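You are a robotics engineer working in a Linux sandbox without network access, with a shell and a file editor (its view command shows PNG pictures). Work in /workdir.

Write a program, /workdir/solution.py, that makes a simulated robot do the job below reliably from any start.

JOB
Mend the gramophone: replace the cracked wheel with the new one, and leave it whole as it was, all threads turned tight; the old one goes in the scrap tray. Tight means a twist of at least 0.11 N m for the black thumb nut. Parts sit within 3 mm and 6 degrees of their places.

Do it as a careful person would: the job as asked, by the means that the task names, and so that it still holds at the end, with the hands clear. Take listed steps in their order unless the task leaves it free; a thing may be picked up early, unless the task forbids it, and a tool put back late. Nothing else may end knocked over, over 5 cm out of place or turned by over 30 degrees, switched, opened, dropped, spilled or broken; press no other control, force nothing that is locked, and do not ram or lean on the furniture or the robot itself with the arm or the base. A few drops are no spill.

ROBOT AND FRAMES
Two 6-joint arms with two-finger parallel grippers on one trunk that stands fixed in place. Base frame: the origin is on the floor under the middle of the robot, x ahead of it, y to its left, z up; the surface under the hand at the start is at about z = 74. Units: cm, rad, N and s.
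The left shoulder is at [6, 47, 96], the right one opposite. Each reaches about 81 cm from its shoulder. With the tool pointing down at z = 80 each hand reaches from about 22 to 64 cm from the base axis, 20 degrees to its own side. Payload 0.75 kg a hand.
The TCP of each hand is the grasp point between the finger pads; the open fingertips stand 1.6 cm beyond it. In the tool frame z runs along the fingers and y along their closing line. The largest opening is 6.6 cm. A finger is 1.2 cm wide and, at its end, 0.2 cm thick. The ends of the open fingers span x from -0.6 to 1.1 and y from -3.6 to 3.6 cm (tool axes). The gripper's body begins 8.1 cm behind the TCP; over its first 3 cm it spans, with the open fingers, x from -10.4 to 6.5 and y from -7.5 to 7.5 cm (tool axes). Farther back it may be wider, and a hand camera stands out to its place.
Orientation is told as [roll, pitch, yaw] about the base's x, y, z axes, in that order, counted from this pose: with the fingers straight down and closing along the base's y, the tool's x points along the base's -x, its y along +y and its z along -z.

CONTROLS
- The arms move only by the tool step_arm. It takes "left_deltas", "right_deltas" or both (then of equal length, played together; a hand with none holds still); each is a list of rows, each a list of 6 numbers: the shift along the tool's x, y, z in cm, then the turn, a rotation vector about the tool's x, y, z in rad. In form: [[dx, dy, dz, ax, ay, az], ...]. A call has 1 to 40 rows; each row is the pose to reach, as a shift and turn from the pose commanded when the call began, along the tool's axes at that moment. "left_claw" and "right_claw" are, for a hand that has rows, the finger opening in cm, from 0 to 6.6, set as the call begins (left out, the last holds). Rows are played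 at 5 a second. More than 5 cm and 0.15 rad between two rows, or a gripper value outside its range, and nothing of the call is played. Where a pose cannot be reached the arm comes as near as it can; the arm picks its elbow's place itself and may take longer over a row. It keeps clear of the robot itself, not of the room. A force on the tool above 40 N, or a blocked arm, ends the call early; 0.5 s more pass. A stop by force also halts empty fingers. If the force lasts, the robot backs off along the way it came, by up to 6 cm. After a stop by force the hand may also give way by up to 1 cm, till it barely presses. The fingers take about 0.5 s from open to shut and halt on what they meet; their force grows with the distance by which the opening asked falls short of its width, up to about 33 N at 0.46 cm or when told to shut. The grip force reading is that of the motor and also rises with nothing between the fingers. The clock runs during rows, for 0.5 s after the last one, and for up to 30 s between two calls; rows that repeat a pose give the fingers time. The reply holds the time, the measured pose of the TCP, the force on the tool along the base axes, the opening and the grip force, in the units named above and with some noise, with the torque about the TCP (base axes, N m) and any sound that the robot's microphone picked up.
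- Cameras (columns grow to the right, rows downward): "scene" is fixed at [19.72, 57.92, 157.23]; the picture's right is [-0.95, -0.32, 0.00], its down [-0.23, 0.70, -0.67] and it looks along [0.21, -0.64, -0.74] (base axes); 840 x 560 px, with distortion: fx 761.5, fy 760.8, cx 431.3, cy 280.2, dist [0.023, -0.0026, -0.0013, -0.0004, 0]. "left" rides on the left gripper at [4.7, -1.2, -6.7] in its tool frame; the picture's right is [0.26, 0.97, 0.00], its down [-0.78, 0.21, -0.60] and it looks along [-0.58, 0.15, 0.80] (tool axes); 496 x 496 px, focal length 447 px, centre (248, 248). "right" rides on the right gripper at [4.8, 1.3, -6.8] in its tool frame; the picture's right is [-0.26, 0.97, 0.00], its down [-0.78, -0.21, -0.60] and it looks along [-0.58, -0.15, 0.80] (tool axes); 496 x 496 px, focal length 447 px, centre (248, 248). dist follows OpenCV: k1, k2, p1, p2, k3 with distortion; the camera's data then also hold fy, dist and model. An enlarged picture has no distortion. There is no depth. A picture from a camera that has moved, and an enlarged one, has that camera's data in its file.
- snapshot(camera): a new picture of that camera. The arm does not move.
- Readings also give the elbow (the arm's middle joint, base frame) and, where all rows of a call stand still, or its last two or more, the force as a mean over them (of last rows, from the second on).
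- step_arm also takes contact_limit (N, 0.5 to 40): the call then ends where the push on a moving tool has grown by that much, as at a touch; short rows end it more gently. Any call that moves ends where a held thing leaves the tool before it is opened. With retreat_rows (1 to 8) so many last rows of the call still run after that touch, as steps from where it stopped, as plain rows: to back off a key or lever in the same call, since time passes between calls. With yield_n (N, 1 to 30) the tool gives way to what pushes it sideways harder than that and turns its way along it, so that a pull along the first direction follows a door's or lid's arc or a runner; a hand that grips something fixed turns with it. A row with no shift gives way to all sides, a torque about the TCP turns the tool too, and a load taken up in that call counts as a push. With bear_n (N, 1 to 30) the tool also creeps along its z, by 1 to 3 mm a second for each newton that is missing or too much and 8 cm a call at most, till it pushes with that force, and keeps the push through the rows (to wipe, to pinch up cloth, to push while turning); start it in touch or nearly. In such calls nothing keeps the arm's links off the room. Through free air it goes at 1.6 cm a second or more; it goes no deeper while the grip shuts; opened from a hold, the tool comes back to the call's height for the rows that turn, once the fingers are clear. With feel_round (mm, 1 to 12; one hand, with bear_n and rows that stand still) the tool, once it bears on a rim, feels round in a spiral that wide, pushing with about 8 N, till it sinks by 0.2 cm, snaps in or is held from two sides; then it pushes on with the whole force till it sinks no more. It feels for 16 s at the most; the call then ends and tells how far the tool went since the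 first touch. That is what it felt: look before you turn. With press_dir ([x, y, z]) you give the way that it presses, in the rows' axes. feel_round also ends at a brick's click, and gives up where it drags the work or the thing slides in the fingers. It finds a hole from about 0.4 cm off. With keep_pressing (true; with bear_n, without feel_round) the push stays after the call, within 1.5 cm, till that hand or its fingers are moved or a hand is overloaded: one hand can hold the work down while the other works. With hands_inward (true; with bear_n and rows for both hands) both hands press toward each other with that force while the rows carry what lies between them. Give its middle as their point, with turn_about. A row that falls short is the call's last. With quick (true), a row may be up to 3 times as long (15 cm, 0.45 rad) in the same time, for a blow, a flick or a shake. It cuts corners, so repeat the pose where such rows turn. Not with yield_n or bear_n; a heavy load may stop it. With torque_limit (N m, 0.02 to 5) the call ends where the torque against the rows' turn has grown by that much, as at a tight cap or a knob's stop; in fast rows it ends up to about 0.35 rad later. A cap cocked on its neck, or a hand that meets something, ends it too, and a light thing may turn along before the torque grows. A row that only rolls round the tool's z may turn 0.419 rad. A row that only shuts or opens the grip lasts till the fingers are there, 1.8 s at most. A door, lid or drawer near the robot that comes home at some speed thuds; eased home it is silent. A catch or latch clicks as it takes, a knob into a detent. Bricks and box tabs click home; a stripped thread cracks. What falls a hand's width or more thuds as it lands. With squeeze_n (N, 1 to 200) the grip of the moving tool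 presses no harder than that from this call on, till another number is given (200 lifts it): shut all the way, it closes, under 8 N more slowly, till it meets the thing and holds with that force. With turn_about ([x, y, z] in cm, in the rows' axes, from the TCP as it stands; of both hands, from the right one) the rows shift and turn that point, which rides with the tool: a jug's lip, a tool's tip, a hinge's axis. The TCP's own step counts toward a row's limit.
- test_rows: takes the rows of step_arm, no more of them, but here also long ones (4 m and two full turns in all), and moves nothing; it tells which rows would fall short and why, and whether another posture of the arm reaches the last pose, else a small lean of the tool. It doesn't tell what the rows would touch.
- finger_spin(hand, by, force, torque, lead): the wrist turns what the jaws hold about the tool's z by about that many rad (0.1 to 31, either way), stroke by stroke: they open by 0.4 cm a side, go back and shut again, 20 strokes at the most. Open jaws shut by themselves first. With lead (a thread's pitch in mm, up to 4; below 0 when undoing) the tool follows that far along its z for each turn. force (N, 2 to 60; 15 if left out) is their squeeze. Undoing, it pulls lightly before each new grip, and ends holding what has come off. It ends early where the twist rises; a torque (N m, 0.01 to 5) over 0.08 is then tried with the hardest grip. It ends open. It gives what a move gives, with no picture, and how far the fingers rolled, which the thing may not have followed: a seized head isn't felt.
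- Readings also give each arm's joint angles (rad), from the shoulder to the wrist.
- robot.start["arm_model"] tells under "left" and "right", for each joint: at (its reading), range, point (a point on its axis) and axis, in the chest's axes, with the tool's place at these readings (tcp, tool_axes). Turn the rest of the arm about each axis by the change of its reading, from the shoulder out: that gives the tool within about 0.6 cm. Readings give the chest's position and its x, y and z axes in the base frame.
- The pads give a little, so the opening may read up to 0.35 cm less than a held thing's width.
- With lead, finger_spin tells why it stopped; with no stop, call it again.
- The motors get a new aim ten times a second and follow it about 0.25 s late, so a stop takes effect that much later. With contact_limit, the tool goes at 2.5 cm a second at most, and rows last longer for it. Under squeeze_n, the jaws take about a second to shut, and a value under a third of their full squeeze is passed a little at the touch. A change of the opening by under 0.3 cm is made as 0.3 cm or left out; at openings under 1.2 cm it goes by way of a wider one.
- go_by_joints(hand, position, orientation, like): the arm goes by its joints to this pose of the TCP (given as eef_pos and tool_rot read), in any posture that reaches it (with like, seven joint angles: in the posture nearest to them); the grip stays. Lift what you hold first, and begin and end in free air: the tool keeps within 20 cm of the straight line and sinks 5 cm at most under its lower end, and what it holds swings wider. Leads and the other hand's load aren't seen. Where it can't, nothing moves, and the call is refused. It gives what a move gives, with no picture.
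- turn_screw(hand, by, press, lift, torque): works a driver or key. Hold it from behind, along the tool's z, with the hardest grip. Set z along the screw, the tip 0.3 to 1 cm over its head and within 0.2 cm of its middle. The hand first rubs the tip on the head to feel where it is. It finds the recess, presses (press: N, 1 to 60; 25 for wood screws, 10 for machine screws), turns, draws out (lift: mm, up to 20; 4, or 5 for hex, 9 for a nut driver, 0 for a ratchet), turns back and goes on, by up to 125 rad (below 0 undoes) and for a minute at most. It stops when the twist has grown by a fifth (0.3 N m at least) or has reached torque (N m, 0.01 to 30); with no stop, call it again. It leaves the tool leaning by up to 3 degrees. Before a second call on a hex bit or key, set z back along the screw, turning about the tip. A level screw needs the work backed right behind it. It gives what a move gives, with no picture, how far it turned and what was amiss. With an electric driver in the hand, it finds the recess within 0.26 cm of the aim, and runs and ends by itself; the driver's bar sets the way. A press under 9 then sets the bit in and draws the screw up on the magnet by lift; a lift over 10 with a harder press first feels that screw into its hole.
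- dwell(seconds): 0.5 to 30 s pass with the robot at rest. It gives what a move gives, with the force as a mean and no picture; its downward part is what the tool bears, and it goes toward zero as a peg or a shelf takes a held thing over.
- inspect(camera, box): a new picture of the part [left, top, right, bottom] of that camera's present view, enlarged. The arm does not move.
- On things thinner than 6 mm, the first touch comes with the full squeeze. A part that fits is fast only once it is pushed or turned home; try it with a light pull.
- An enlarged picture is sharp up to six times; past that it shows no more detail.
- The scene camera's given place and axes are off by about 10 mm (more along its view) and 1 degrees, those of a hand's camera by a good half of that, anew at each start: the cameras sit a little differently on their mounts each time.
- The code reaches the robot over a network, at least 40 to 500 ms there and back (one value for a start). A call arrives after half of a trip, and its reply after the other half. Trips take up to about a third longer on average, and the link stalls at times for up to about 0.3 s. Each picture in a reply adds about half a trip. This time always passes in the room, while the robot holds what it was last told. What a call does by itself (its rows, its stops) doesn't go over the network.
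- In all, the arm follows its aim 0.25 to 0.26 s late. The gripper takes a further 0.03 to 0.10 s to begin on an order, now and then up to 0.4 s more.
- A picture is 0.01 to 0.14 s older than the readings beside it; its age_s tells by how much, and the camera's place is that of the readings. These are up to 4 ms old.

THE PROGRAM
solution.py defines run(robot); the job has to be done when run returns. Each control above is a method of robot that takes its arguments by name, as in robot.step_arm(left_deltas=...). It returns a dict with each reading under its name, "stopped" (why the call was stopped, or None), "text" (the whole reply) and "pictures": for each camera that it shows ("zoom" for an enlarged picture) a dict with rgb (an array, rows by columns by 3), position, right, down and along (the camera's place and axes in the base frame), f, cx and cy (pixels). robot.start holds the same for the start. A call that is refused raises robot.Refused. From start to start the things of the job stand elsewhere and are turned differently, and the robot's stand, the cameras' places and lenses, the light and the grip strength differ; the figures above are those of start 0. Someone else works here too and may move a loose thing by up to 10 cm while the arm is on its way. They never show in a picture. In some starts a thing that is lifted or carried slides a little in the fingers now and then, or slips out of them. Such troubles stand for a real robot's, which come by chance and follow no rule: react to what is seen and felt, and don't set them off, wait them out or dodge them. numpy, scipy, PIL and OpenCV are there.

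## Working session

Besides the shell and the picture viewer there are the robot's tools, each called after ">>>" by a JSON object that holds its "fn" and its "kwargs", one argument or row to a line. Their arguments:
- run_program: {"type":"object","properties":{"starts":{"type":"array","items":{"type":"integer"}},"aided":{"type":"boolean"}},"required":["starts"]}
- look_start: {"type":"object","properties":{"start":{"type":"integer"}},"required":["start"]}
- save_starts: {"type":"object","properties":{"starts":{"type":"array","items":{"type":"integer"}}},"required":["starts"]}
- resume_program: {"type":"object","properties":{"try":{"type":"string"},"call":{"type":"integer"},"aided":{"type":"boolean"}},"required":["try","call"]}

Start 0 reads:
t: 0.0
left_eef_pos: [30.46, 18.11, 107.44]
left_tool_rot: [0.016, 0.016, -0.002]
left_force: [0.3, -0.4, 0.3]
left_ft_torque: [0.02, 0.01, -0.01]
left_width: 6.59
left_grasp_force: 0.0
left_joint angles: [0.867, 0.08, 0.0, 1.424, 0.002, 1.658, 0.864]
left_elbow: [11.39, 40.59, 125.4]
right_eef_pos: [27.37, -9.32, 107.17]
right_tool_rot: [-0.018, 0.01, 0.005]
right_force: [-0.1, 0.4, -0.5]
right_ft_torque: [0.01, -0.01, 0.0]
right_width: 6.59
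right_grasp_force: 0.0
right_joint angles: [1.054, 0.279, 0.0, 1.159, 0.0, 1.724, 1.049]
right_elbow: [12.9, -34.8, 123.19]
chest position: [-0.01, 0.01, 96.02]
chest axes: [[1.0, 0.0, 0.0], [0.0, 1.0, 0.0], [0.0, 0.0, 1.0]]
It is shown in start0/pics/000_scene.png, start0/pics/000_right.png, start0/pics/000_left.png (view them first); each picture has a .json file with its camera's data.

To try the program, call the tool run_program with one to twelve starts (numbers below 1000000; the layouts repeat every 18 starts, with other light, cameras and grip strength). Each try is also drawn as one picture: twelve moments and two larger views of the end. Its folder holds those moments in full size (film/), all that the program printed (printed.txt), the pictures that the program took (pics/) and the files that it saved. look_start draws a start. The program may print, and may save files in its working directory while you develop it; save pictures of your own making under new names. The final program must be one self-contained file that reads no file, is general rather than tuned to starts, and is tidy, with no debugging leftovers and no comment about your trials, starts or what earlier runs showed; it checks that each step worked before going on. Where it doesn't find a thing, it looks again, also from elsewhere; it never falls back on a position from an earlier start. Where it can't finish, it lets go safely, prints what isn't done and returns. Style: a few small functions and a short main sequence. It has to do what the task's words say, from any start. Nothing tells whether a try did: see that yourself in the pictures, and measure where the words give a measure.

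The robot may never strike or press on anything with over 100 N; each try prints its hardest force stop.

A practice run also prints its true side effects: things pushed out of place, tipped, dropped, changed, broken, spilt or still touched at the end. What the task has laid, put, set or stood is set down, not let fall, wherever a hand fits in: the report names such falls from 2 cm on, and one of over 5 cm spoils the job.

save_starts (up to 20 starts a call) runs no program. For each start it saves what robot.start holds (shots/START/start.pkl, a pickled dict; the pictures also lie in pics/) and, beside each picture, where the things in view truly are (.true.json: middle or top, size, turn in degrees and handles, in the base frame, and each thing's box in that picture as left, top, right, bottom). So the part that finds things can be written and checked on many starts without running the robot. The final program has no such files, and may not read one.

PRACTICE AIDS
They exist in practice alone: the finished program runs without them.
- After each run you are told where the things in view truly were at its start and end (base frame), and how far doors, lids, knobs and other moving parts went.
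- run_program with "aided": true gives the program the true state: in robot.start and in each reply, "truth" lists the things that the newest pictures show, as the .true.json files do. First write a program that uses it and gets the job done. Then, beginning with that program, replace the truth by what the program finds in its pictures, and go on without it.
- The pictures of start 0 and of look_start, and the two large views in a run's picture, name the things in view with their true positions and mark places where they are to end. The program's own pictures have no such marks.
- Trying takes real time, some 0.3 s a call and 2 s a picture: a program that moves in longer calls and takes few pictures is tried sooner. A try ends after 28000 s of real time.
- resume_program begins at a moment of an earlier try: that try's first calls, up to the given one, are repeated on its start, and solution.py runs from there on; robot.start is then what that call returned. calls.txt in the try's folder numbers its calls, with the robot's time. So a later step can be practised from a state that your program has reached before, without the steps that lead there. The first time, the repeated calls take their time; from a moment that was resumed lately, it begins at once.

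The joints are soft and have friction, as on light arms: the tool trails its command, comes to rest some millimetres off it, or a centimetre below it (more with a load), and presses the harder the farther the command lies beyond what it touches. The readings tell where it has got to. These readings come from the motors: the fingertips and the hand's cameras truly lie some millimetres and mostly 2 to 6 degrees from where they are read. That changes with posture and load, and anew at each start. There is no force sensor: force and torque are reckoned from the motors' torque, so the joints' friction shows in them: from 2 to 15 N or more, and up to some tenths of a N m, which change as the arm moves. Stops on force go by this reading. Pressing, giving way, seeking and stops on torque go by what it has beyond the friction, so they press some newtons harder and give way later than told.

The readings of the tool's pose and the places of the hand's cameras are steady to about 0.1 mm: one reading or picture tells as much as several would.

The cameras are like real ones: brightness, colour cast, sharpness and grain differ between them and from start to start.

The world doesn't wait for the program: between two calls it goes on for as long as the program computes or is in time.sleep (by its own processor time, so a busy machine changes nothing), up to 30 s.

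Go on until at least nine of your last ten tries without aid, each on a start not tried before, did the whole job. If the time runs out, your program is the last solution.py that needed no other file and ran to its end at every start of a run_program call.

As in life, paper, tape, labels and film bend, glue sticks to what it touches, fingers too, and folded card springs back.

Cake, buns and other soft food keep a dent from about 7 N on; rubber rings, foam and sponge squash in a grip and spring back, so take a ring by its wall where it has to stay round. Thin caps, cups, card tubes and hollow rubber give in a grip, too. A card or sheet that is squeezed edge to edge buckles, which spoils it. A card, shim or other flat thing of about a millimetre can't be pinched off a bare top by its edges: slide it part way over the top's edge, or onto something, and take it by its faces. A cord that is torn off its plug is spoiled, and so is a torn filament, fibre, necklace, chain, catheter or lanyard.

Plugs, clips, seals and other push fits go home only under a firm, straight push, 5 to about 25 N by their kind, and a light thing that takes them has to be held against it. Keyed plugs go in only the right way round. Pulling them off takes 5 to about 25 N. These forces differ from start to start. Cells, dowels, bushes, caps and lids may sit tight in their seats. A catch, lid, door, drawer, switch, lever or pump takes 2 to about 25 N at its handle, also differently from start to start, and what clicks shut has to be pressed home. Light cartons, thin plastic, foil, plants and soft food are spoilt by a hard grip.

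```bash
cd /workdir; ls -laR . | head -50; cat start0/pics/*.json; nproc; free -g; python3 --version
```

```text
.:
total 16
drwxr-xr-x  4 agent agent 4096 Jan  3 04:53 .
drwxr-xr-x 22 root  root  4096 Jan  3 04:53 ..
drwxr-xr-x  2 agent agent 4096 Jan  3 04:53 pics
drwxr-xr-x  3 agent agent 4096 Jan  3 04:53 start0

./pics:
total 8
drwxr-xr-x 2 agent agent 4096 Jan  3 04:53 .
drwxr-xr-x 4 agent agent 4096 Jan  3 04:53 ..

./start0:
total 12
drwxr-xr-x 3 agent agent 4096 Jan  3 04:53 .
drwxr-xr-x 4 agent agent 4096 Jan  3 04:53 ..
drwxr-xr-x 2 agent agent 4096 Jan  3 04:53 pics

./start0/pics:
total 1336
drwxr-xr-x 2 agent agent   4096 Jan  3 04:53 .
drwxr-xr-x 3 agent agent   4096 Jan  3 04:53 ..
-rw-r--r-- 1 agent agent    193 Jan  1  1970 000_left.json
-rw-r--r-- 1 agent agent 322122 Jan  1  1970 000_left.png
-rw-r--r-- 1 agent agent    195 Jan  1  1970 000_right.json
-rw-r--r-- 1 agent agent 343948 Jan  1  1970 000_right.png
-rw-r--r-- 1 agent agent    275 Jan  1  1970 000_scene.json
-rw-r--r-- 1 agent agent 679155 Jan  1  1970 000_scene.png
{"position": [25.87, 16.84, 114.2], "right": [-0.254, 0.967, 0.0185], "down": [0.7842, 0.1946, 0.5893], "along": [0.5662, 0.1642, -0.8077], "f": 447.1, "cx": 248.0, "cy": 248.0, "age_s": 0.046}{"position": [22.75, -8.1, 114.1], "right": [0.2505, 0.9679, -0.0195], "down": [0.7817, -0.1904, 0.5938], "along": [0.5711, -0.164, -0.8044], "f": 447.1, "cx": 248.0, "cy": 248.0, "age_s": 0.027}{"position": [19.72, 57.92, 157.23], "right": [-0.9489, -0.3155, 0.0], "down": [-0.234, 0.7038, -0.6707], "along": [0.2116, -0.6365, -0.7417], "f": 761.5, "cx": 431.3, "cy": 280.2, "fy": 760.8, "dist": [0.023, -0.0026, -0.0013, -0.0004, 0], "model": "radial", "age_s": 0.072}2
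               total        used        free      shared  buff/cache   available
Mem:               3           0           3           0           0           3
Swap:              0           0           0
Python 3.13.15
```

View /workdir/start0/pics/000_scene.png

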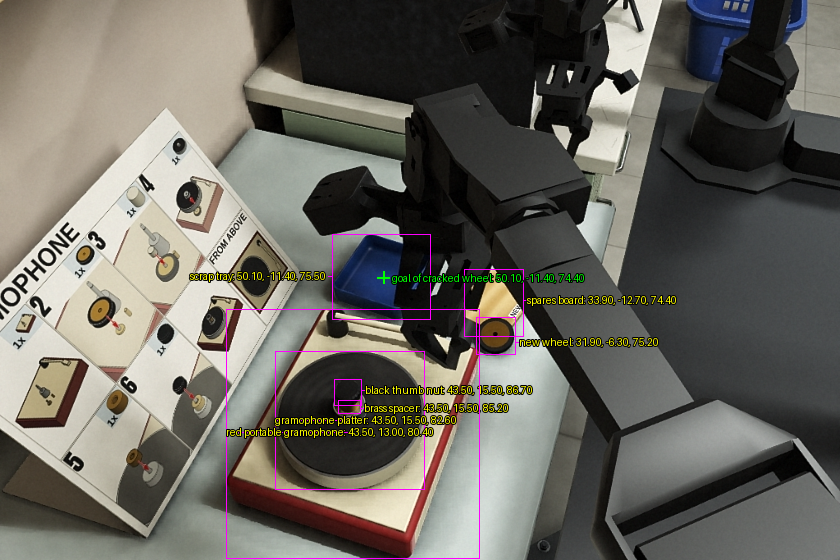

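View /workdir/start0/pics/000_right.png

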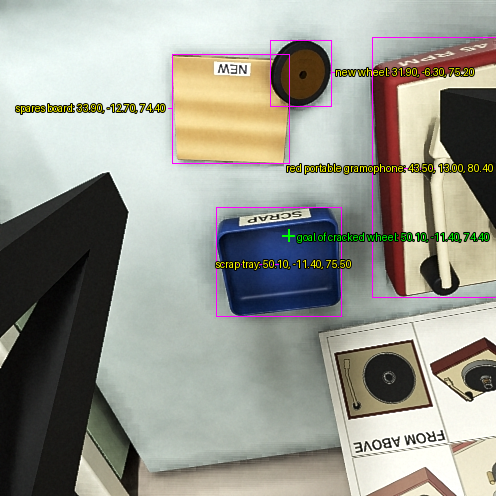

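View /workdir/start0/pics/000_left.png

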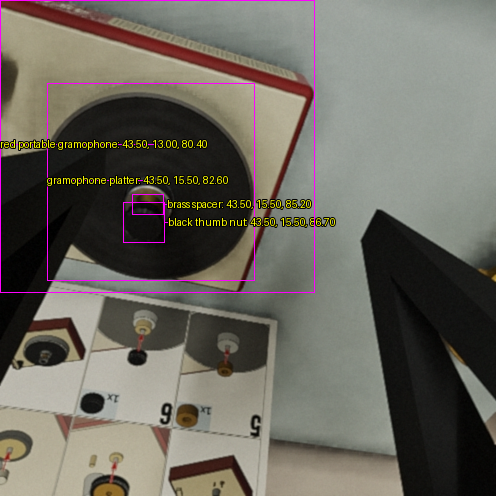

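>>> {"fn": "save_starts", "kwargs": {
  "starts": [0,1,2,3,4,5,6,7,8,9,10,11,12,13,14,15,16,17]
}}

```text
shots/0: start.pkl, pics/000_scene.true.json, pics/000_right.true.json, pics/000_left.true.json
shots/1: start.pkl, pics/000_scene.true.json, pics/000_right.true.json, pics/000_left.true.json
shots/2: start.pkl, pics/000_scene.true.json, pics/000_right.true.json, pics/000_left.true.json
start 3: the simulator could not run this start; take another
shots/4: start.pkl, pics/000_scene.true.json, pics/000_right.true.json, pics/000_left.true.json
shots/5: start.pkl, pics/000_scene.true.json, pics/000_right.true.json, pics/000_left.true.json
shots/6: start.pkl, pics/000_scene.true.json, pics/000_right.true.json, pics/000_left.true.json
shots/7: start.pkl, pics/000_scene.true.json, pics/000_right.true.json, pics/000_left.true.json
shots/8: start.pkl, pics/000_scene.true.json, pics/000_right.true.json, pics/000_left.true.json
shots/9: start.pkl, pics/000_scene.true.json, pics/000_right.true.json, pics/000_left.true.json
shots/10: start.pkl, pics/000_scene.true.json, pics/000_right.true.json, pics/000_left.true.json
shots/11: start.pkl, pics/000_scene.true.json, pics/000_right.true.json, pics/000_left.true.json
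shots/12: start.pkl, pics/000_scene.true.json, pics/000_right.true.json, pics/000_left.true.json
shots/13: start.pkl, pics/000_scene.true.json, pics/000_right.true.json, pics/000_left.true.json
shots/14: start.pkl, pics/000_scene.true.json, pics/000_right.true.json, pics/000_left.true.json
shots/15: start.pkl, pics/000_scene.true.json, pics/000_right.true.json, pics/000_left.true.json
shots/16: start.pkl, pics/000_scene.true.json, pics/000_right.true.json, pics/000_left.true.json
shots/17: start.pkl, pics/000_scene.true.json, pics/000_right.true.json, pics/000_left.true.json
```

>>> {"fn": "look_start", "kwargs": {
  "start": 1
}}

```text
t: 0.0
left_eef_pos: [30.94, 17.28, 106.59]
left_tool_rot: [0.017, 0.016, -0.002]
left_force: [-0.8, 0.4, -0.5]
left_ft_torque: [0.02, 0.01, 0.0]
left_width: 6.6
left_grasp_force: 0.0
left_joint angles: [0.873, 0.113, 0.0, 1.41, 0.002, 1.642, 0.871]
left_elbow: [11.99, 39.9, 125.11]
right_eef_pos: [32.89, -12.85, 102.28]
right_tool_rot: [-0.017, 0.014, 0.003]
right_force: [0.3, 0.4, 0.3]
right_ft_torque: [-0.01, 0.0, -0.02]
right_width: 6.6
right_grasp_force: 0.1
right_joint angles: [0.904, 0.278, 0.0, 1.326, 0.0, 1.562, 0.899]
right_elbow: [14.6, -36.0, 123.19]
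chest position: [0.01, -0.01, 96.0]
chest axes: [[1.0, 0.0, 0.0], [0.0, 1.0, 0.0], [0.0, 0.0, 1.0]]
pictures: runs/002_start1/pics/000_scene.png, runs/002_start1/pics/000_right.png, runs/002_start1/pics/000_left.png
```

```bash
cd /workdir; ls -R shots/0; cat shots/0/pics/000_scene.true.json; echo; python3 -c "
import pickle
d=pickle.load(open('shots/0/start.pkl','rb'))
for k,v in d.items():
    if k!='pictures': print(k,':',v)
print({k:{kk:(vv if kk!='rgb' else vv.shape) for kk,vv in v.items()} for k,v in d['pictures'].items()})
"; pip list 2>/dev/null
```

```text
shots/0:
pics
start.pkl

shots/0/pics:
000_left.json
000_left.png
000_left.true.json
000_right.json
000_right.png
000_right.true.json
000_scene.json
000_scene.png
000_scene.true.json
{"time_s": 0.0, "things": [{"name": "new wheel", "centre": [31.9, -6.3, 75.2], "size": [5.1, 5.0, 1.0], "yaw": -52.0, "tilt": 17, "foot_top_z": [73.7, 76.7], "box": [476, 317, 515, 354]}, {"name": "gramophone platter", "centre": [43.5, 15.5, 82.6], "size": [16.9, 16.9, 4.0], "yaw": -90.0, "tilt": 0, "foot_top_z": [80.6, 84.6], "box": [275, 351, 424, 489]}, {"name": "brass spacer", "centre": [43.5, 15.5, 85.2], "size": [2.4, 2.3, 1.2], "yaw": -90.0, "tilt": 0, "foot_top_z": [84.6, 85.8], "box": [338, 400, 360, 413]}, {"name": "black thumb nut", "centre": [43.5, 15.5, 86.7], "size": [2.8, 2.8, 1.6], "yaw": -90.0, "tilt": 0, "foot_top_z": [85.9, 87.5], "box": [334, 379, 361, 405]}, {"name": "scrap tray inside", "top": [50.1, -11.4, 74.4], "size": [11.0, 10.0], "yaw": -95.0}, {"name": "red portable gramophone", "centre": [43.5, 13.0, 80.4], "size": [27.0, 22.0, 12.8], "yaw": -90.0, "tilt": 0, "foot_top_z": [74.0, 86.7], "box": [226, 309, 479, 558]}, {"name": "spares board", "centre": [33.9, -12.7, 74.4], "size": [10.0, 9.0, 0.9], "yaw":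 -105.0, "tilt": 0, "foot_top_z": [74.0, 74.9], "box": [464, 269, 523, 336]}, {"name": "scrap tray", "centre": [50.1, -11.4, 75.5], "size": [12.0, 11.0, 3.0], "yaw": -95.0, "tilt": 0, "foot_top_z": [74.0, 77.0], "box": [332, 234, 430, 319]}]}
stopped : None
text : t: 0.0
left_eef_pos: [30.46, 18.11, 107.44]
left_tool_rot: [0.016, 0.016, -0.002]
left_force: [0.3, -0.4, 0.3]
left_ft_torque: [0.02, 0.01, -0.01]
left_width: 6.59
left_grasp_force: 0.0
left_joint angles: [0.867, 0.08, 0.0, 1.424, 0.002, 1.658, 0.864]
left_elbow: [11.39, 40.59, 125.4]
right_eef_pos: [27.37, -9.32, 107.17]
right_tool_rot: [-0.018, 0.01, 0.005]
right_force: [-0.1, 0.4, -0.5]
right_ft_torque: [0.01, -0.01, 0.0]
right_width: 6.59
right_grasp_force: 0.0
right_joint angles: [1.054, 0.279, 0.0, 1.159, 0.0, 1.724, 1.049]
right_elbow: [12.9, -34.8, 123.19]
chest position: [-0.01, 0.01, 96.02]
chest axes: [[1.0, 0.0, 0.0], [0.0, 1.0, 0.0], [0.0, 0.0, 1.0]]
t : 0.0
left_eef_pos : [30.46, 18.11, 107.44]
left_tool_rot : [0.016, 0.016, -0.002]
left_force : [0.3, -0.4, 0.3]
left_ft_torque : [0.02, 0.01, -0.01]
left_width : 6.59
left_grasp_force : 0.0
left_joint angles : [0.867, 0.08, 0.0, 1.424, 0.002, 1.658, 0.864]
left_elbow : [11.39, 40.59, 125.4]
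right_eef_pos : [27.37, -9.32, 107.17]
right_tool_rot : [-0.018, 0.01, 0.005]
right_force : [-0.1, 0.4, -0.5]
right_ft_torque : [0.01, -0.01, 0.0]
right_width : 6.59
right_grasp_force : 0.0
right_joint angles : [1.054, 0.279, 0.0, 1.159, 0.0, 1.724, 1.049]
right_elbow : [12.9, -34.8, 123.19]
chest position : [-0.01, 0.01, 96.02]
chest axes : [[1.0, 0.0, 0.0], [0.0, 1.0, 0.0], [0.0, 0.0, 1.0]]
arm_model : {'left': {'at': [0.86708, 0.08063, 0.0, 1.42401, 0.00262, 1.65894, 0.86376], 'range': [[-3.05433, 3.05433], [-1.81514, 1.22173], [0.0, 0.0], [0.03491, 3.10669], [-3.05433, 3.05433], [-1.8326, 2.19911], [-3.05433, 3.05433]], 'point': [[6.0, 47.0, -4.81], [6.0, 47.0, 0.0], [6.0, 47.0, 0.0], [11.41, 40.63, 29.42], [24.32, 25.42, 30.74], [30.78, 17.81, 31.4], [30.61, 17.97, 20.93]], 'axis': [[0.0, 0.0, -1.0], [0.7624, 0.6471, 0.0], [0.0, 0.0, 0.0], [0.7624, 0.6471, 0.0], [-0.6457, 0.7607, -0.066], [0.7625, 0.647, -0.0025], [0.0162, -0.0151, 0.9998]], 'slides': [False, False, False, False, False, False, False], 'tcp': [30.46, 18.11, 11.43], 'tool_axes': [[-0.9999, 0.0026, 0.0154], [0.0028, 0.9999, 0.0151], [-0.0154, 0.0151, -0.9998]]}, 'right': {'at': [1.05488, 0.27925, 0.0, 1.1596, 0.00035, 1.72386, 1.04912], 'range': [[-3.05433, 3.05433], [-1.81514, 1.22173], [0.0, 0.0], [0.03491, 3.10669], [-3.05433, 3.05433], [-1.8326, 2.19911], [-3.05433, 3.05433]], 'point': [[6.0, -47.0, -4.8], [6.0, -47.0, 0.0], [6.0, -47.0, 0.0], [12.9, -34.83, 27.2], [22.68, -17.58, 29.83], [27.57, -8.96, 31.15], [27.46, -9.15, 20.67]], 'axis': [[0.0, 0.0, 1.0], [-0.8698, 0.4933, 0.0], [0.0, 0.0, 0.0], [-0.8698, 0.4933, 0.0], [0.489, 0.8623, 0.1316], [-0.8699, 0.4933, 0.0003], [-0.0106, -0.0182, -0.9998]], 'slides': [False, False, False, False, False, False, False], 'tcp': [27.37, -9.32, 11.18], 'tool_axes':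 [[-0.9999, -0.0049, 0.0099], [-0.0051, 0.9998, -0.0182], [-0.0098, -0.0182, -0.9998]]}}
{'scene': {'position': array([ 19.72,  57.92, 157.23]), 'right': array([-0.9489, -0.3155,  0.    ]), 'down': array([-0.234 ,  0.7038, -0.6707]), 'along': array([ 0.2116, -0.6365, -0.7417]), 'f': 761.5, 'cx': 431.3, 'cy': 280.2, 'fy': 760.8, 'dist': array([ 0.023 , -0.0026, -0.0013, -0.0004,  0.    ]), 'model': 'radial', 'age_s': 0.072, 'rgb': (560, 840, 3)}, 'right': {'position': array([ 22.75,  -8.1 , 114.1 ]), 'right': array([ 0.2505,  0.9679, -0.0195]), 'down': array([ 0.7817, -0.1904,  0.5938]), 'along': array([ 0.5711, -0.164 , -0.8044]), 'f': 447.1, 'cx': 248.0, 'cy': 248.0, 'age_s': 0.027, 'rgb': (496, 496, 3)}, 'left': {'position': array([ 25.87,  16.84, 114.2 ]), 'right': array([-0.254 ,  0.967 ,  0.0185]), 'down': array([0.7842, 0.1946, 0.5893]), 'along': array([ 0.5662,  0.1642, -0.8077]), 'f': 447.1, 'cx': 248.0, 'cy': 248.0, 'age_s': 0.046, 'rgb': (496, 496, 3)}}
```

```bash
cd /workdir; python3 -c "
from PIL import Image
import os
ids=[i for i in range(18) if os.path.exists(f'shots/{i}/start.pkl')]
for k in range(0,len(ids),6):
    im=Image.new('RGB',(840*2,560*3))
    for j,i in enumerate(ids[k:k+6]):
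        im.paste(Image.open(f'shots/{i}/pics/000_scene.png'),((j%2)*840,(j//2)*560))
    im.save(f'pics/scenes{k//6}.png')
"
```

```text
(no output)
```

View /workdir/pics/scenes0.png

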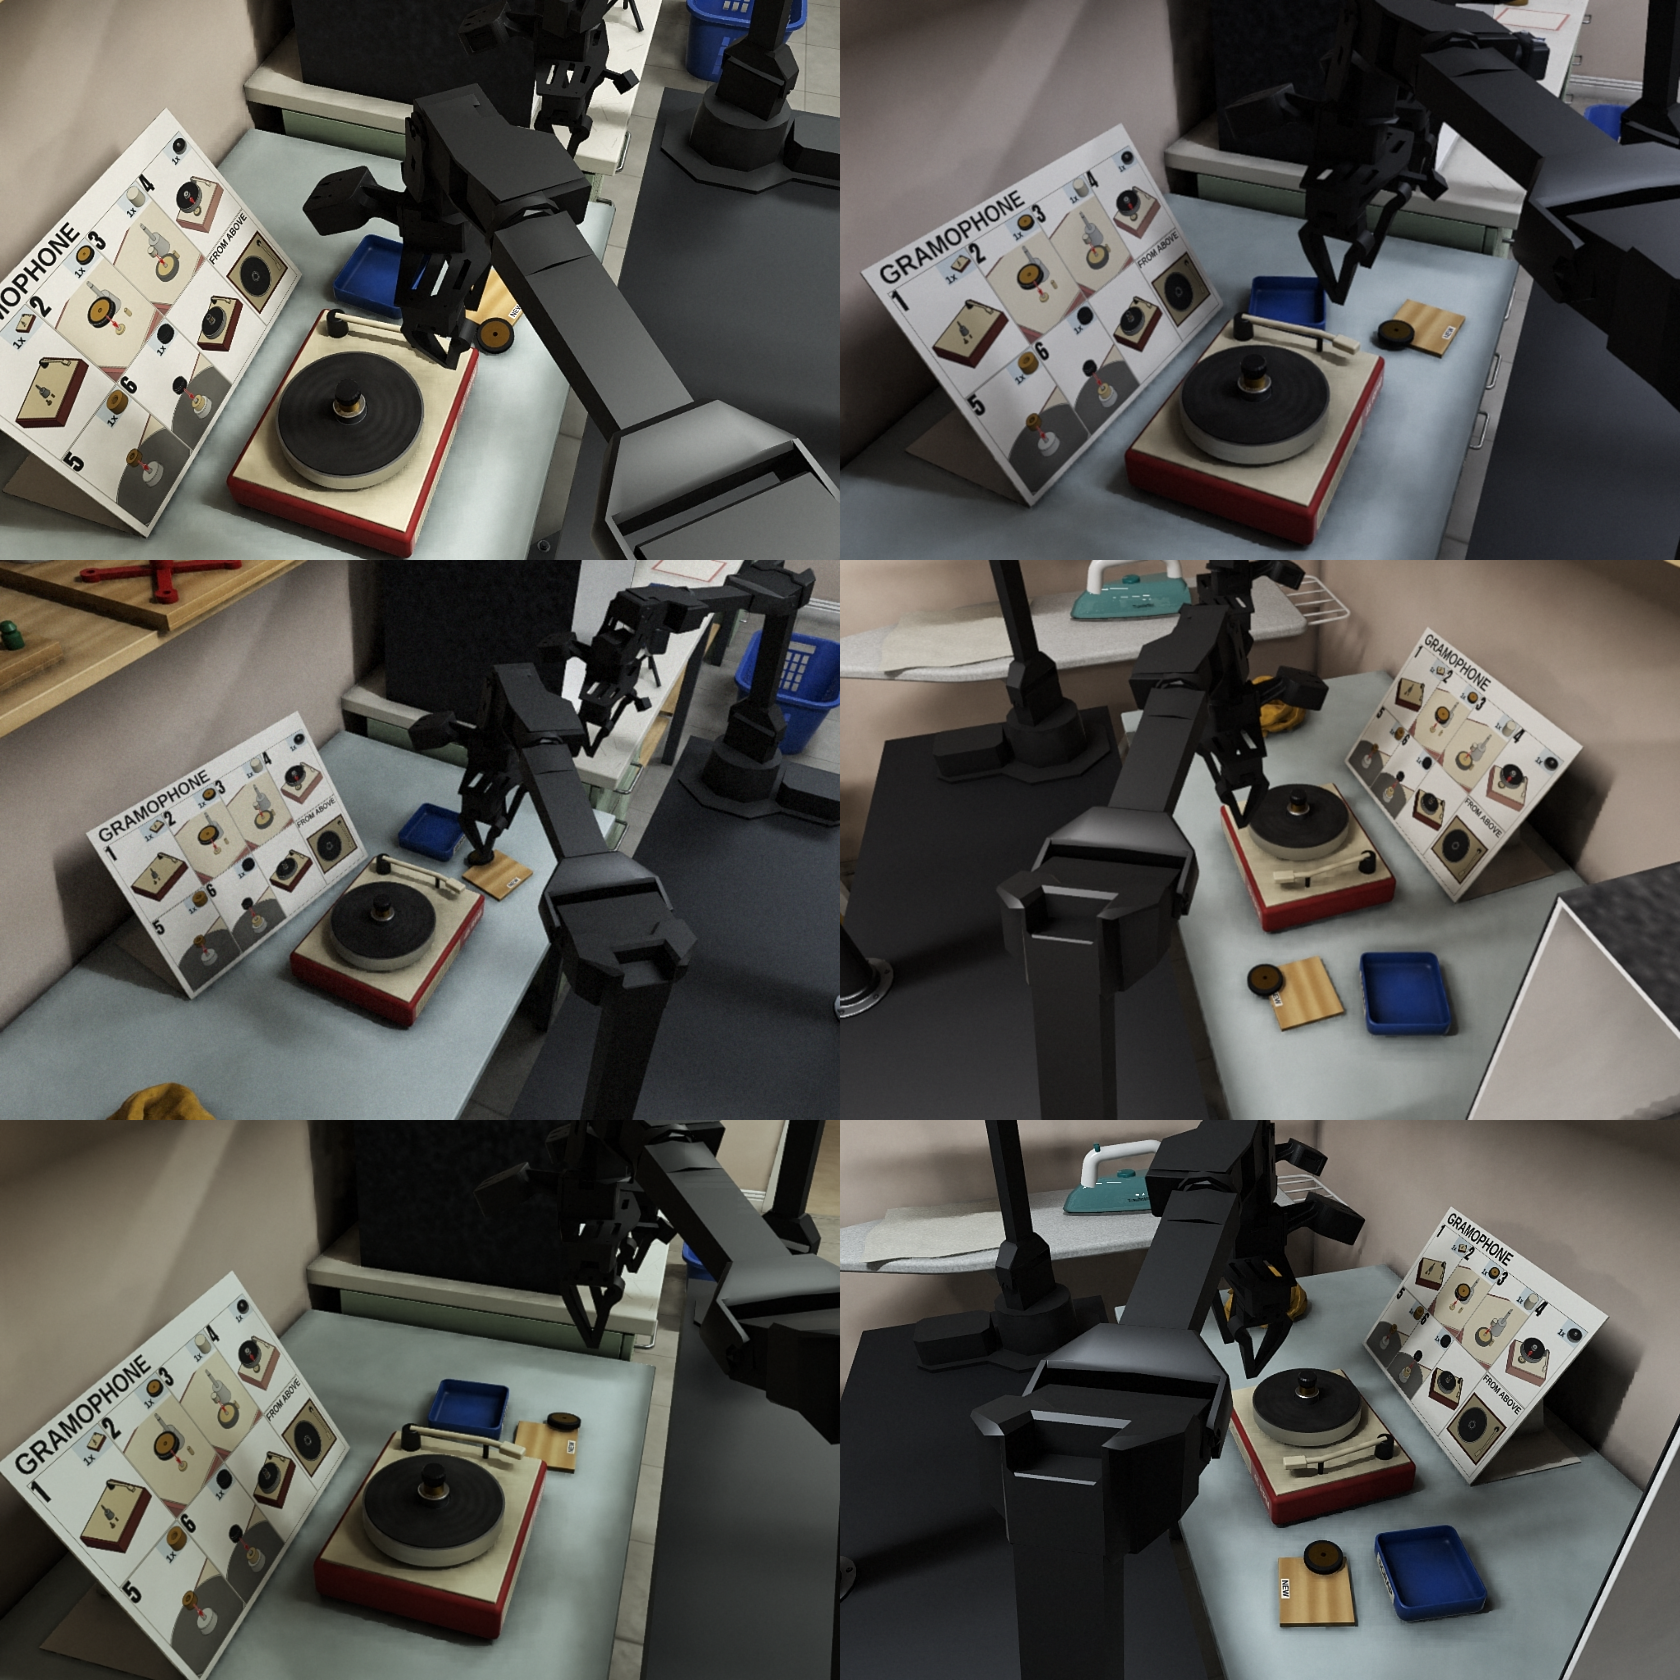

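View /workdir/pics/scenes1.png

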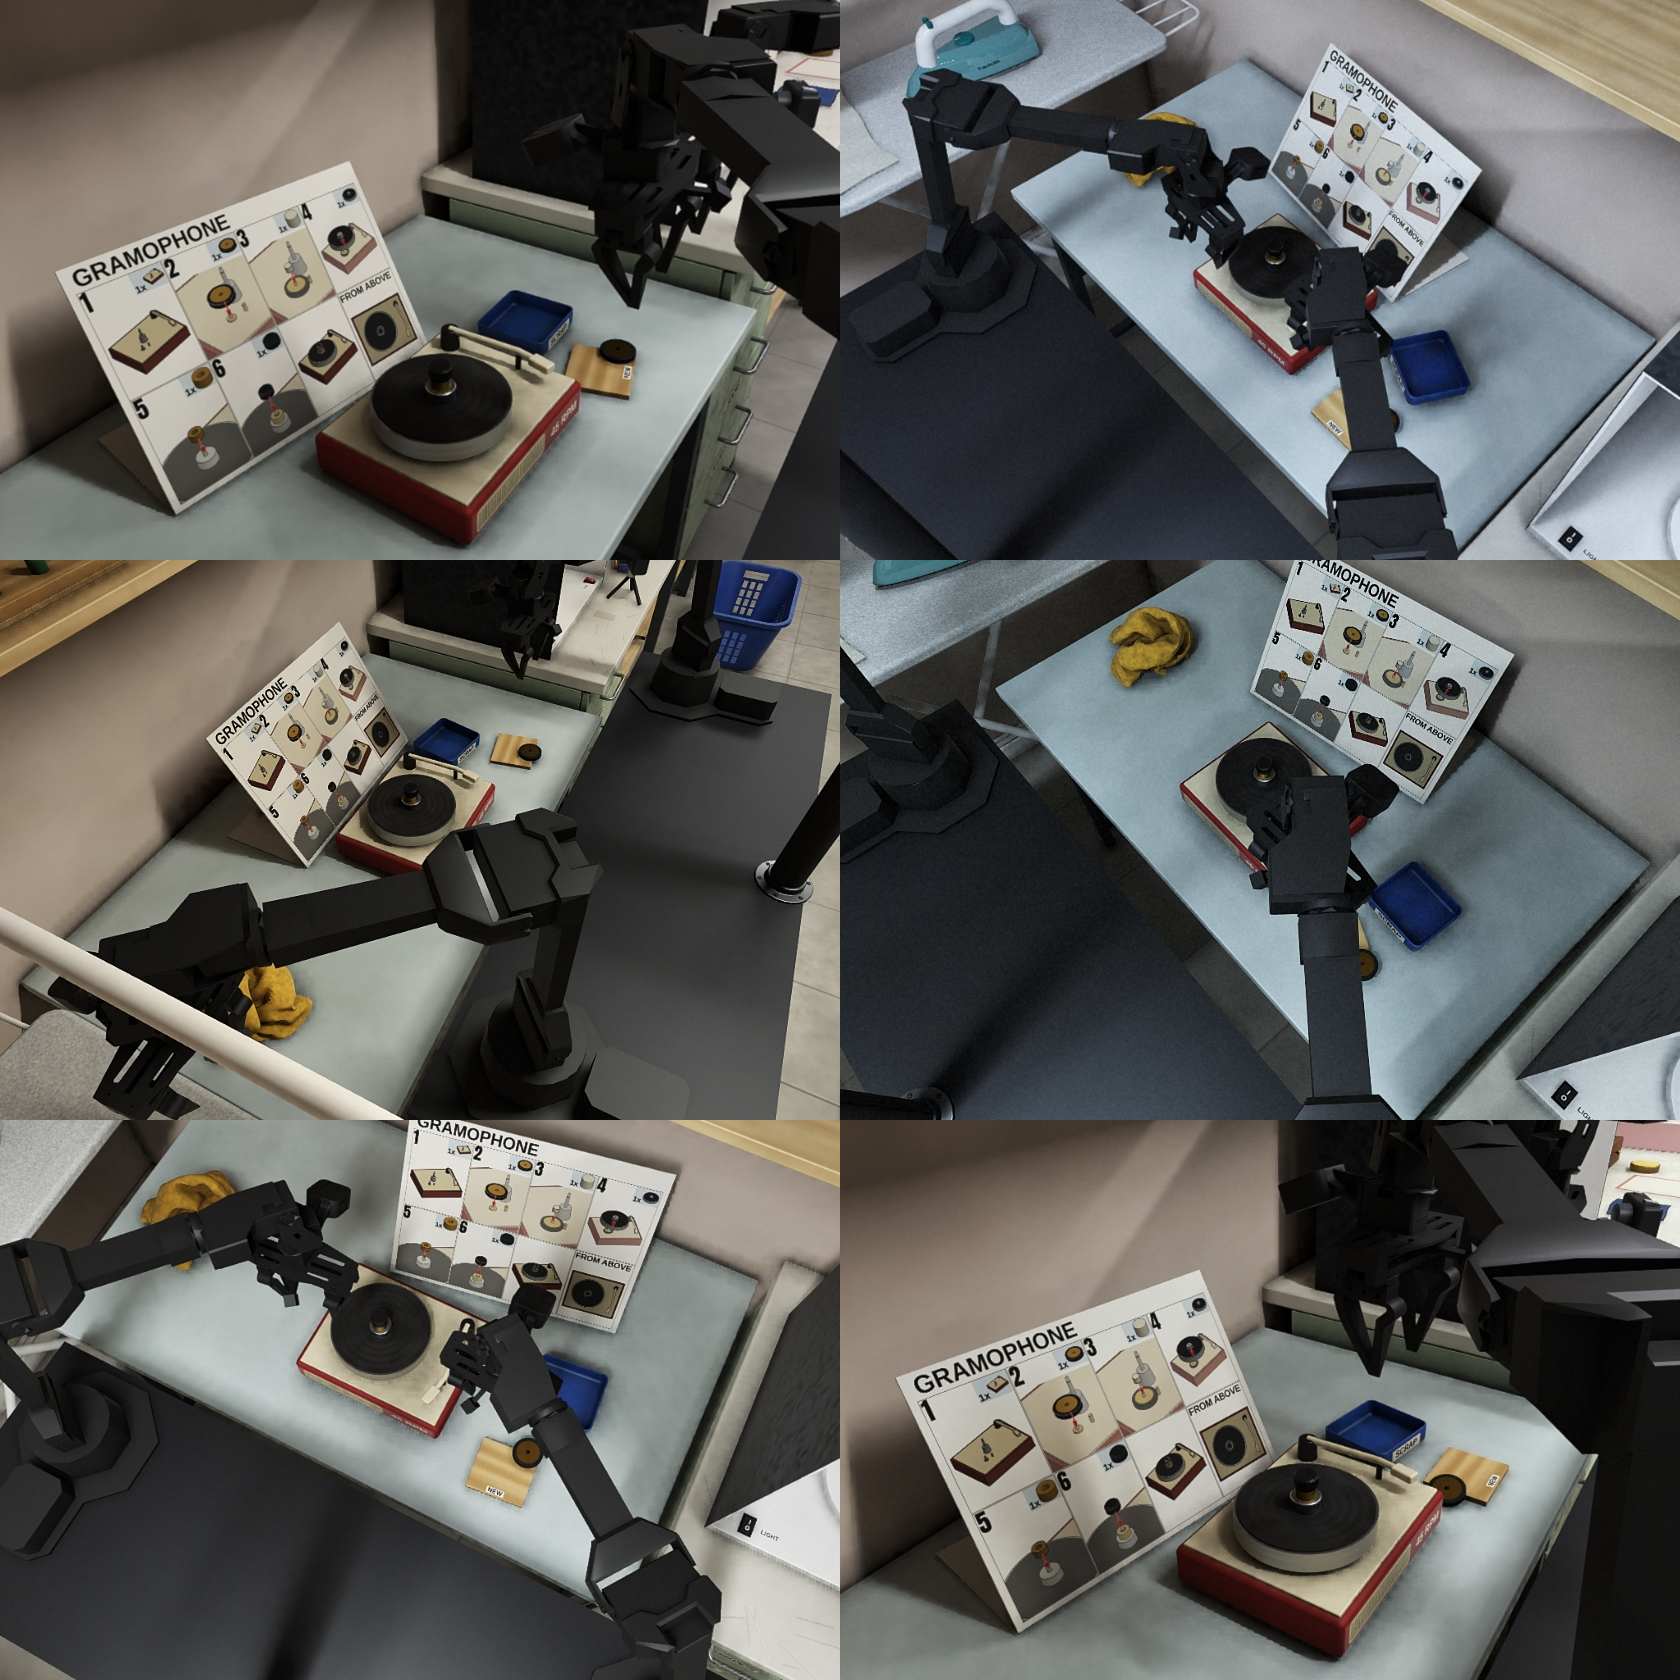

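View /workdir/pics/scenes2.png

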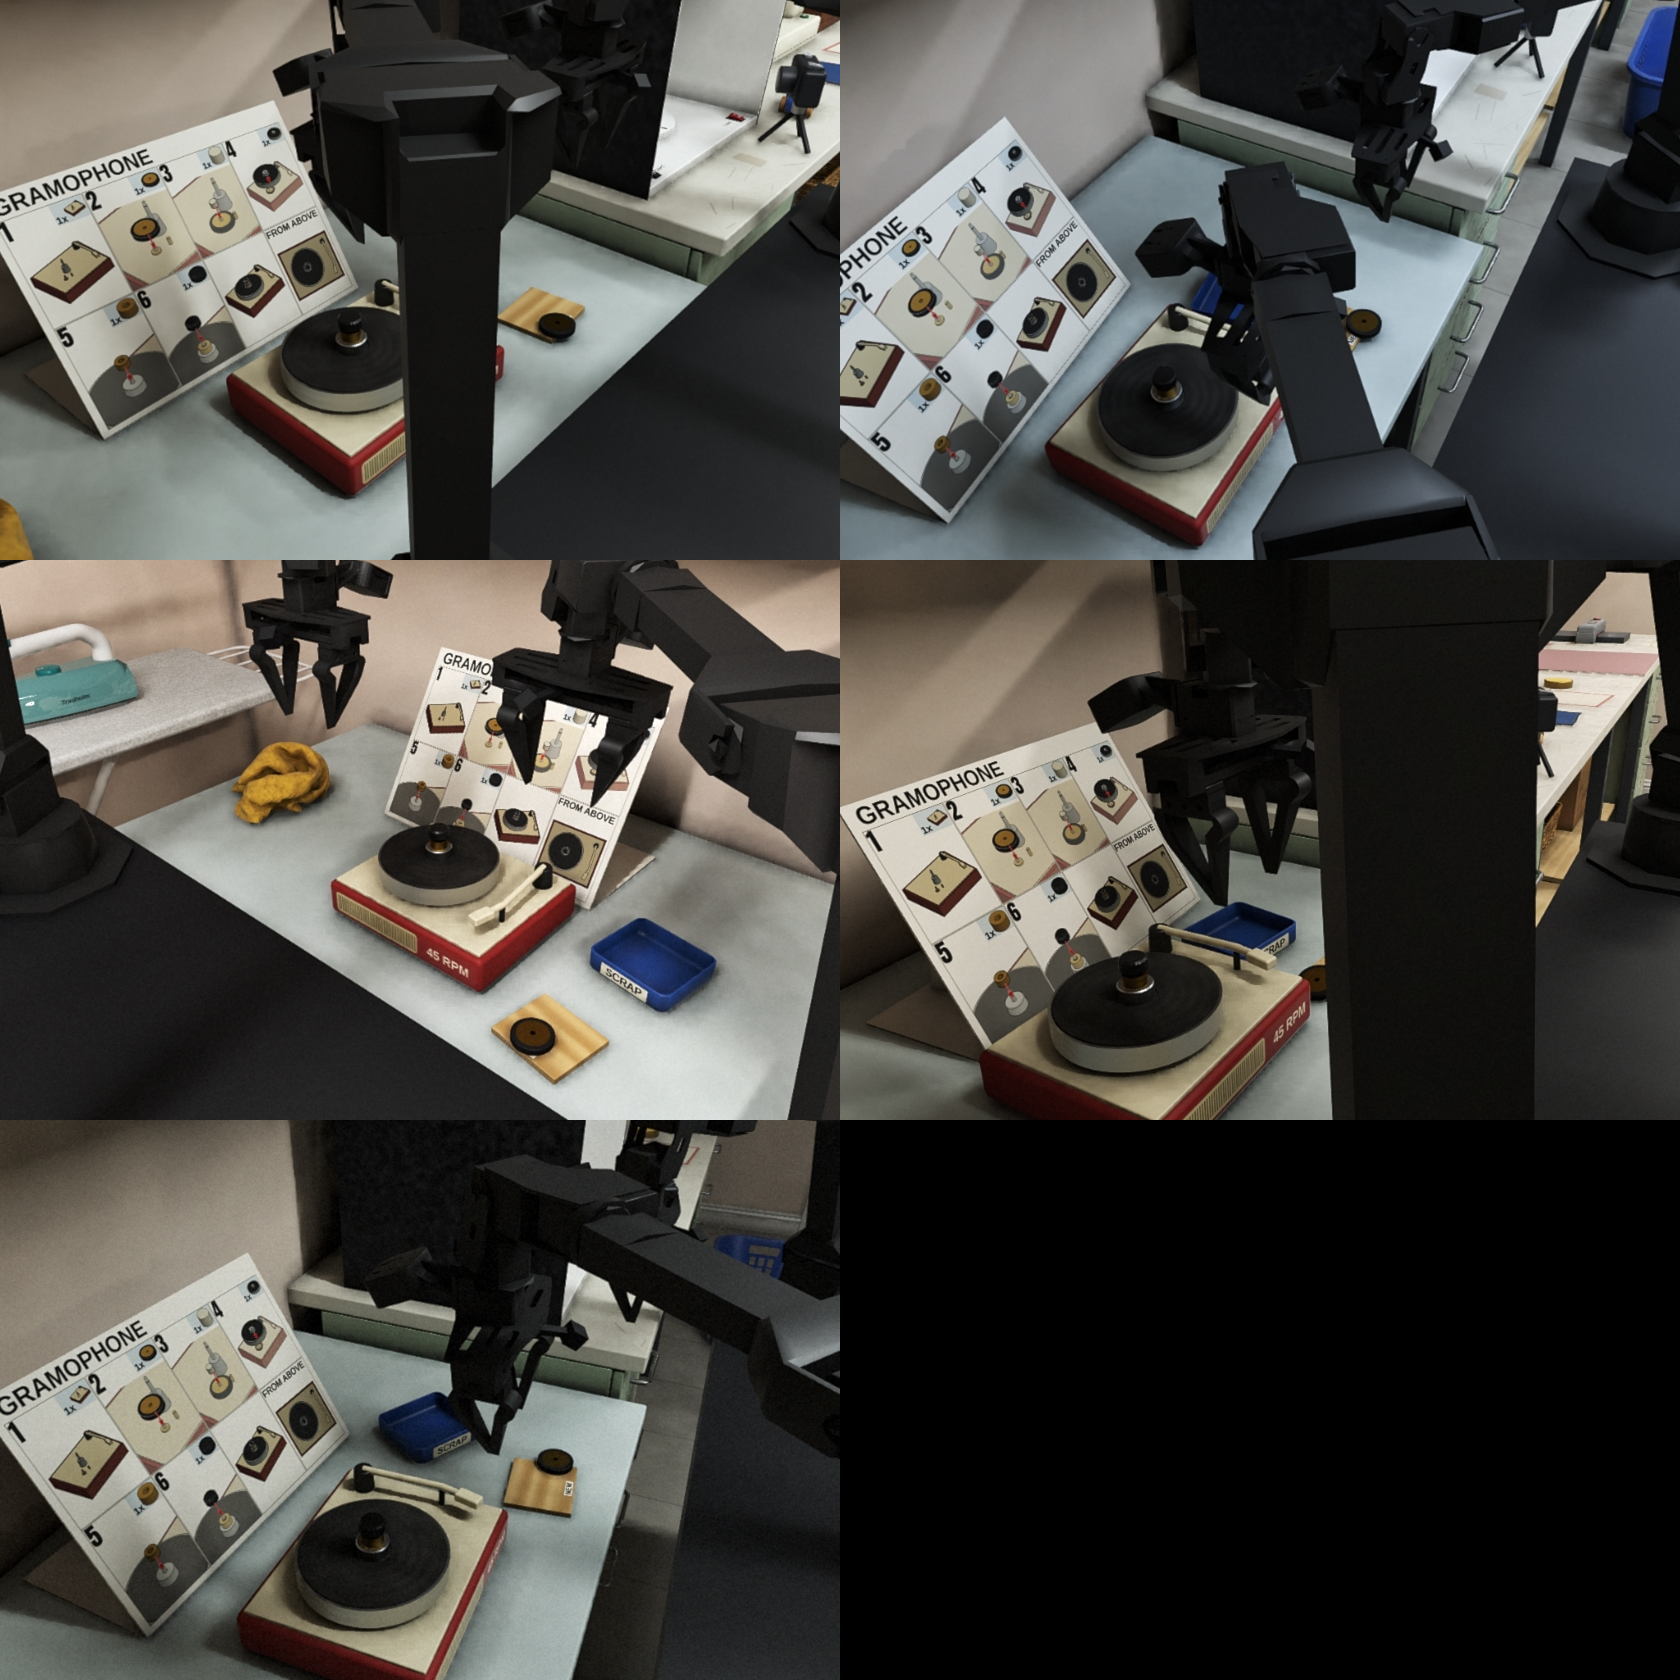

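```bash
cd /workdir; python3 -c "
import json,os,glob
for i in range(18):
    if not os.path.exists(f'shots/{i}/start.pkl'): continue
    th={}
    for f in glob.glob(f'shots/{i}/pics/*.true.json'):
        for t in json.load(open(f))['things']: th[t['name']]=t
    print('---',i)
    for n in sorted(th):
        t=th[n]; print('  ',n,t.get('centre',t.get('top')),t['size'],t['yaw'],t.get('tilt'),t.get('foot_top_z'))
"
```

```text
--- 0
   black thumb nut [43.5, 15.5, 86.7] [2.8, 2.8, 1.6] -90.0 0 [85.9, 87.5]
   brass spacer [43.5, 15.5, 85.2] [2.4, 2.3, 1.2] -90.0 0 [84.6, 85.8]
   gramophone platter [43.5, 15.5, 82.6] [16.9, 16.9, 4.0] -90.0 0 [80.6, 84.6]
   new wheel [31.9, -6.3, 75.2] [5.1, 5.0, 1.0] -52.0 17 [73.7, 76.7]
   red portable gramophone [43.5, 13.0, 80.4] [27.0, 22.0, 12.8] -90.0 0 [74.0, 86.7]
   scrap tray [50.1, -11.4, 75.5] [12.0, 11.0, 3.0] -95.0 0 [74.0, 77.0]
   scrap tray inside [50.1, -11.4, 74.4] [11.0, 10.0] -95.0 None None
   spares board [33.9, -12.7, 74.4] [10.0, 9.0, 0.9] -105.0 0 [74.0, 74.9]
--- 1
   black thumb nut [43.5, 10.5, 86.7] [2.8, 2.8, 1.6] -90.0 0 [85.9, 87.5]
   brass spacer [43.5, 10.5, 85.2] [2.4, 2.3, 1.2] -90.0 0 [84.6, 85.8]
   gramophone platter [43.5, 10.5, 82.6] [16.9, 16.9, 4.0] -90.0 0 [80.6, 84.6]
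   new wheel [33.8, -15.8, 75.4] [5.1, 5.0, 1.0] -28.0 0 [74.9, 75.9]
   red portable gramophone [43.5, 8.0, 80.4] [27.0, 22.0, 12.8] -90.0 0 [74.0, 86.7]
   scrap tray [50.0, -15.7, 75.5] [12.0, 11.0, 3.0] -70.0 0 [74.0, 77.0]
   scrap tray inside [50.0, -15.7, 74.4] [11.0, 10.0] -70.0 None None
   spares board [30.8, -19.8, 74.4] [10.0, 9.0, 0.9] -98.0 0 [74.0, 74.9]
--- 2
   black thumb nut [48.5, 15.5, 86.7] [2.8, 2.8, 1.6] -90.0 0 [85.9, 87.5]
   brass spacer [48.5, 15.5, 85.2] [2.4, 2.3, 1.2] -90.0 0 [84.6, 85.8]
   gramophone platter [48.5, 15.5, 82.6] [16.9, 16.9, 4.0] -90.0 0 [80.6, 84.6]
   new wheel [44.0, -13.0, 75.3] [5.1, 5.0, 1.0] -162.0 19 [73.7, 76.9]
   red portable gramophone [48.5, 13.0, 80.4] [27.0, 22.0, 12.8] -90.0 0 [74.0, 86.7]
   scrap tray [54.7, -15.0, 75.5] [12.0, 11.0, 3.0] -89.0 0 [74.0, 77.0]
   scrap tray inside [54.7, -15.0, 74.4] [11.0, 10.0] -89.0 None None
   spares board [39.6, -10.9, 74.4] [10.0, 9.0, 0.9] -105.0 0 [74.0, 74.9]
--- 4
   black thumb nut [43.5, 15.5, 86.7] [2.8, 2.8, 1.6] -90.0 0 [85.9, 87.5]
   brass spacer [43.5, 15.5, 85.2] [2.4, 2.3, 1.2] -90.0 0 [84.6, 85.8]
   gramophone platter [43.5, 15.5, 82.6] [16.9, 16.9, 4.0] -90.0 0 [80.6, 84.6]
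   new wheel [30.1, -9.1, 75.4] [5.1, 5.0, 1.0] -179.0 0 [74.9, 75.9]
   red portable gramophone [43.5, 13.0, 80.4] [27.0, 22.0, 12.8] -90.0 0 [74.0, 86.7]
   scrap tray [47.6, -17.2, 75.5] [12.0, 11.0, 3.0] -108.0 0 [74.0, 77.0]
   scrap tray inside [47.6, -17.2, 74.4] [11.0, 10.0] -108.0 None None
   spares board [34.5, -12.0, 74.4] [10.0, 9.0, 0.9] -90.0 0 [74.0, 74.9]
--- 5
   black thumb nut [43.5, 10.5, 86.7] [2.8, 2.8, 1.6] -90.0 0 [85.9, 87.5]
   brass spacer [43.5, 10.5, 85.2] [2.4, 2.3, 1.2] -90.0 0 [84.6, 85.8]
   gramophone platter [43.5, 10.5, 82.6] [16.9, 16.9, 4.0] -90.0 0 [80.6, 84.6]
   new wheel [32.7, -21.0, 75.2] [5.1, 5.0, 1.0] 50.0 15 [73.7, 76.6]
   red portable gramophone [43.5, 8.0, 80.4] [27.0, 22.0, 12.8] -90.0 0 [74.0, 86.7]
   scrap tray [47.0, -18.6, 75.5] [12.0, 11.0, 3.0] -84.0 0 [74.0, 77.0]
   scrap tray inside [47.0, -18.6, 74.4] [11.0, 10.0] -84.0 None None
   spares board [34.3, -14.8, 74.4] [10.0, 9.0, 0.9] -84.0 0 [74.0, 74.9]
--- 6
   black thumb nut [43.5, 15.5, 86.7] [2.8, 2.8, 1.6] -90.0 0 [85.9, 87.5]
   brass spacer [43.5, 15.5, 85.2] [2.4, 2.3, 1.2] -90.0 0 [84.6, 85.8]
   gramophone leaflet [73.5, 18.4, 87.3] [42.0, 19.3, 26.5] -93.0 0 [74.0, 100.5]
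   gramophone platter [43.5, 15.5, 82.6] [16.9, 16.9, 4.0] -90.0 0 [80.6, 84.6]
   new wheel [36.8, -8.2, 75.4] [5.1, 5.0, 1.0] 161.0 0 [74.9, 75.9]
   red portable gramophone [43.5, 13.0, 80.4] [27.0, 22.0, 12.8] -90.0 0 [74.0, 86.7]
   scrap tray [48.4, -14.8, 75.5] [12.0, 11.0, 3.0] -100.0 0 [74.0, 77.0]
   scrap tray inside [48.4, -14.8, 74.4] [11.0, 10.0] -100.0 None None
   spares board [34.1, -12.1, 74.4] [10.0, 9.0, 0.9] -108.0 0 [74.0, 74.9]
--- 7
   black thumb nut [53.5, 15.5, 86.7] [2.8, 2.8, 1.6] -90.0 0 [85.9, 87.5]
   brass spacer [53.5, 15.5, 85.2] [2.4, 2.3, 1.2] -90.0 0 [84.6, 85.8]
   gramophone platter [53.5, 15.5, 82.6] [16.9, 16.9, 4.0] -90.0 0 [80.6, 84.6]
   new wheel [43.4, -14.4, 75.4] [5.1, 5.0, 1.0] -108.0 0 [74.9, 75.9]
   red portable gramophone [53.5, 13.0, 80.4] [27.0, 22.0, 12.8] -90.0 0 [74.0, 86.7]
   scrap tray [58.0, -13.4, 75.5] [12.0, 11.0, 3.0] -88.0 0 [74.0, 77.0]
   scrap tray inside [58.0, -13.4, 74.4] [11.0, 10.0] -88.0 None None
   spares board [44.1, -10.1, 74.4] [10.0, 9.0, 0.9] -73.0 0 [74.0, 74.9]
--- 8
   black thumb nut [48.5, 15.5, 86.7] [2.8, 2.8, 1.6] -90.0 0 [85.9, 87.5]
   brass spacer [48.5, 15.5, 85.2] [2.4, 2.3, 1.2] -90.0 0 [84.6, 85.8]
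   gramophone platter [48.5, 15.5, 82.6] [16.9, 16.9, 4.0] -90.0 0 [80.6, 84.6]Traceback (most recent call last):
  File "<string>", line 10, in <module>
    t=th[n]; print('  ',n,t.get('centre',t.get('top')),t['size'],t['yaw'],t.get('tilt'),t.get('foot_top_z'))
                                                       ~^^^^^^^^
KeyError: 'size'
```

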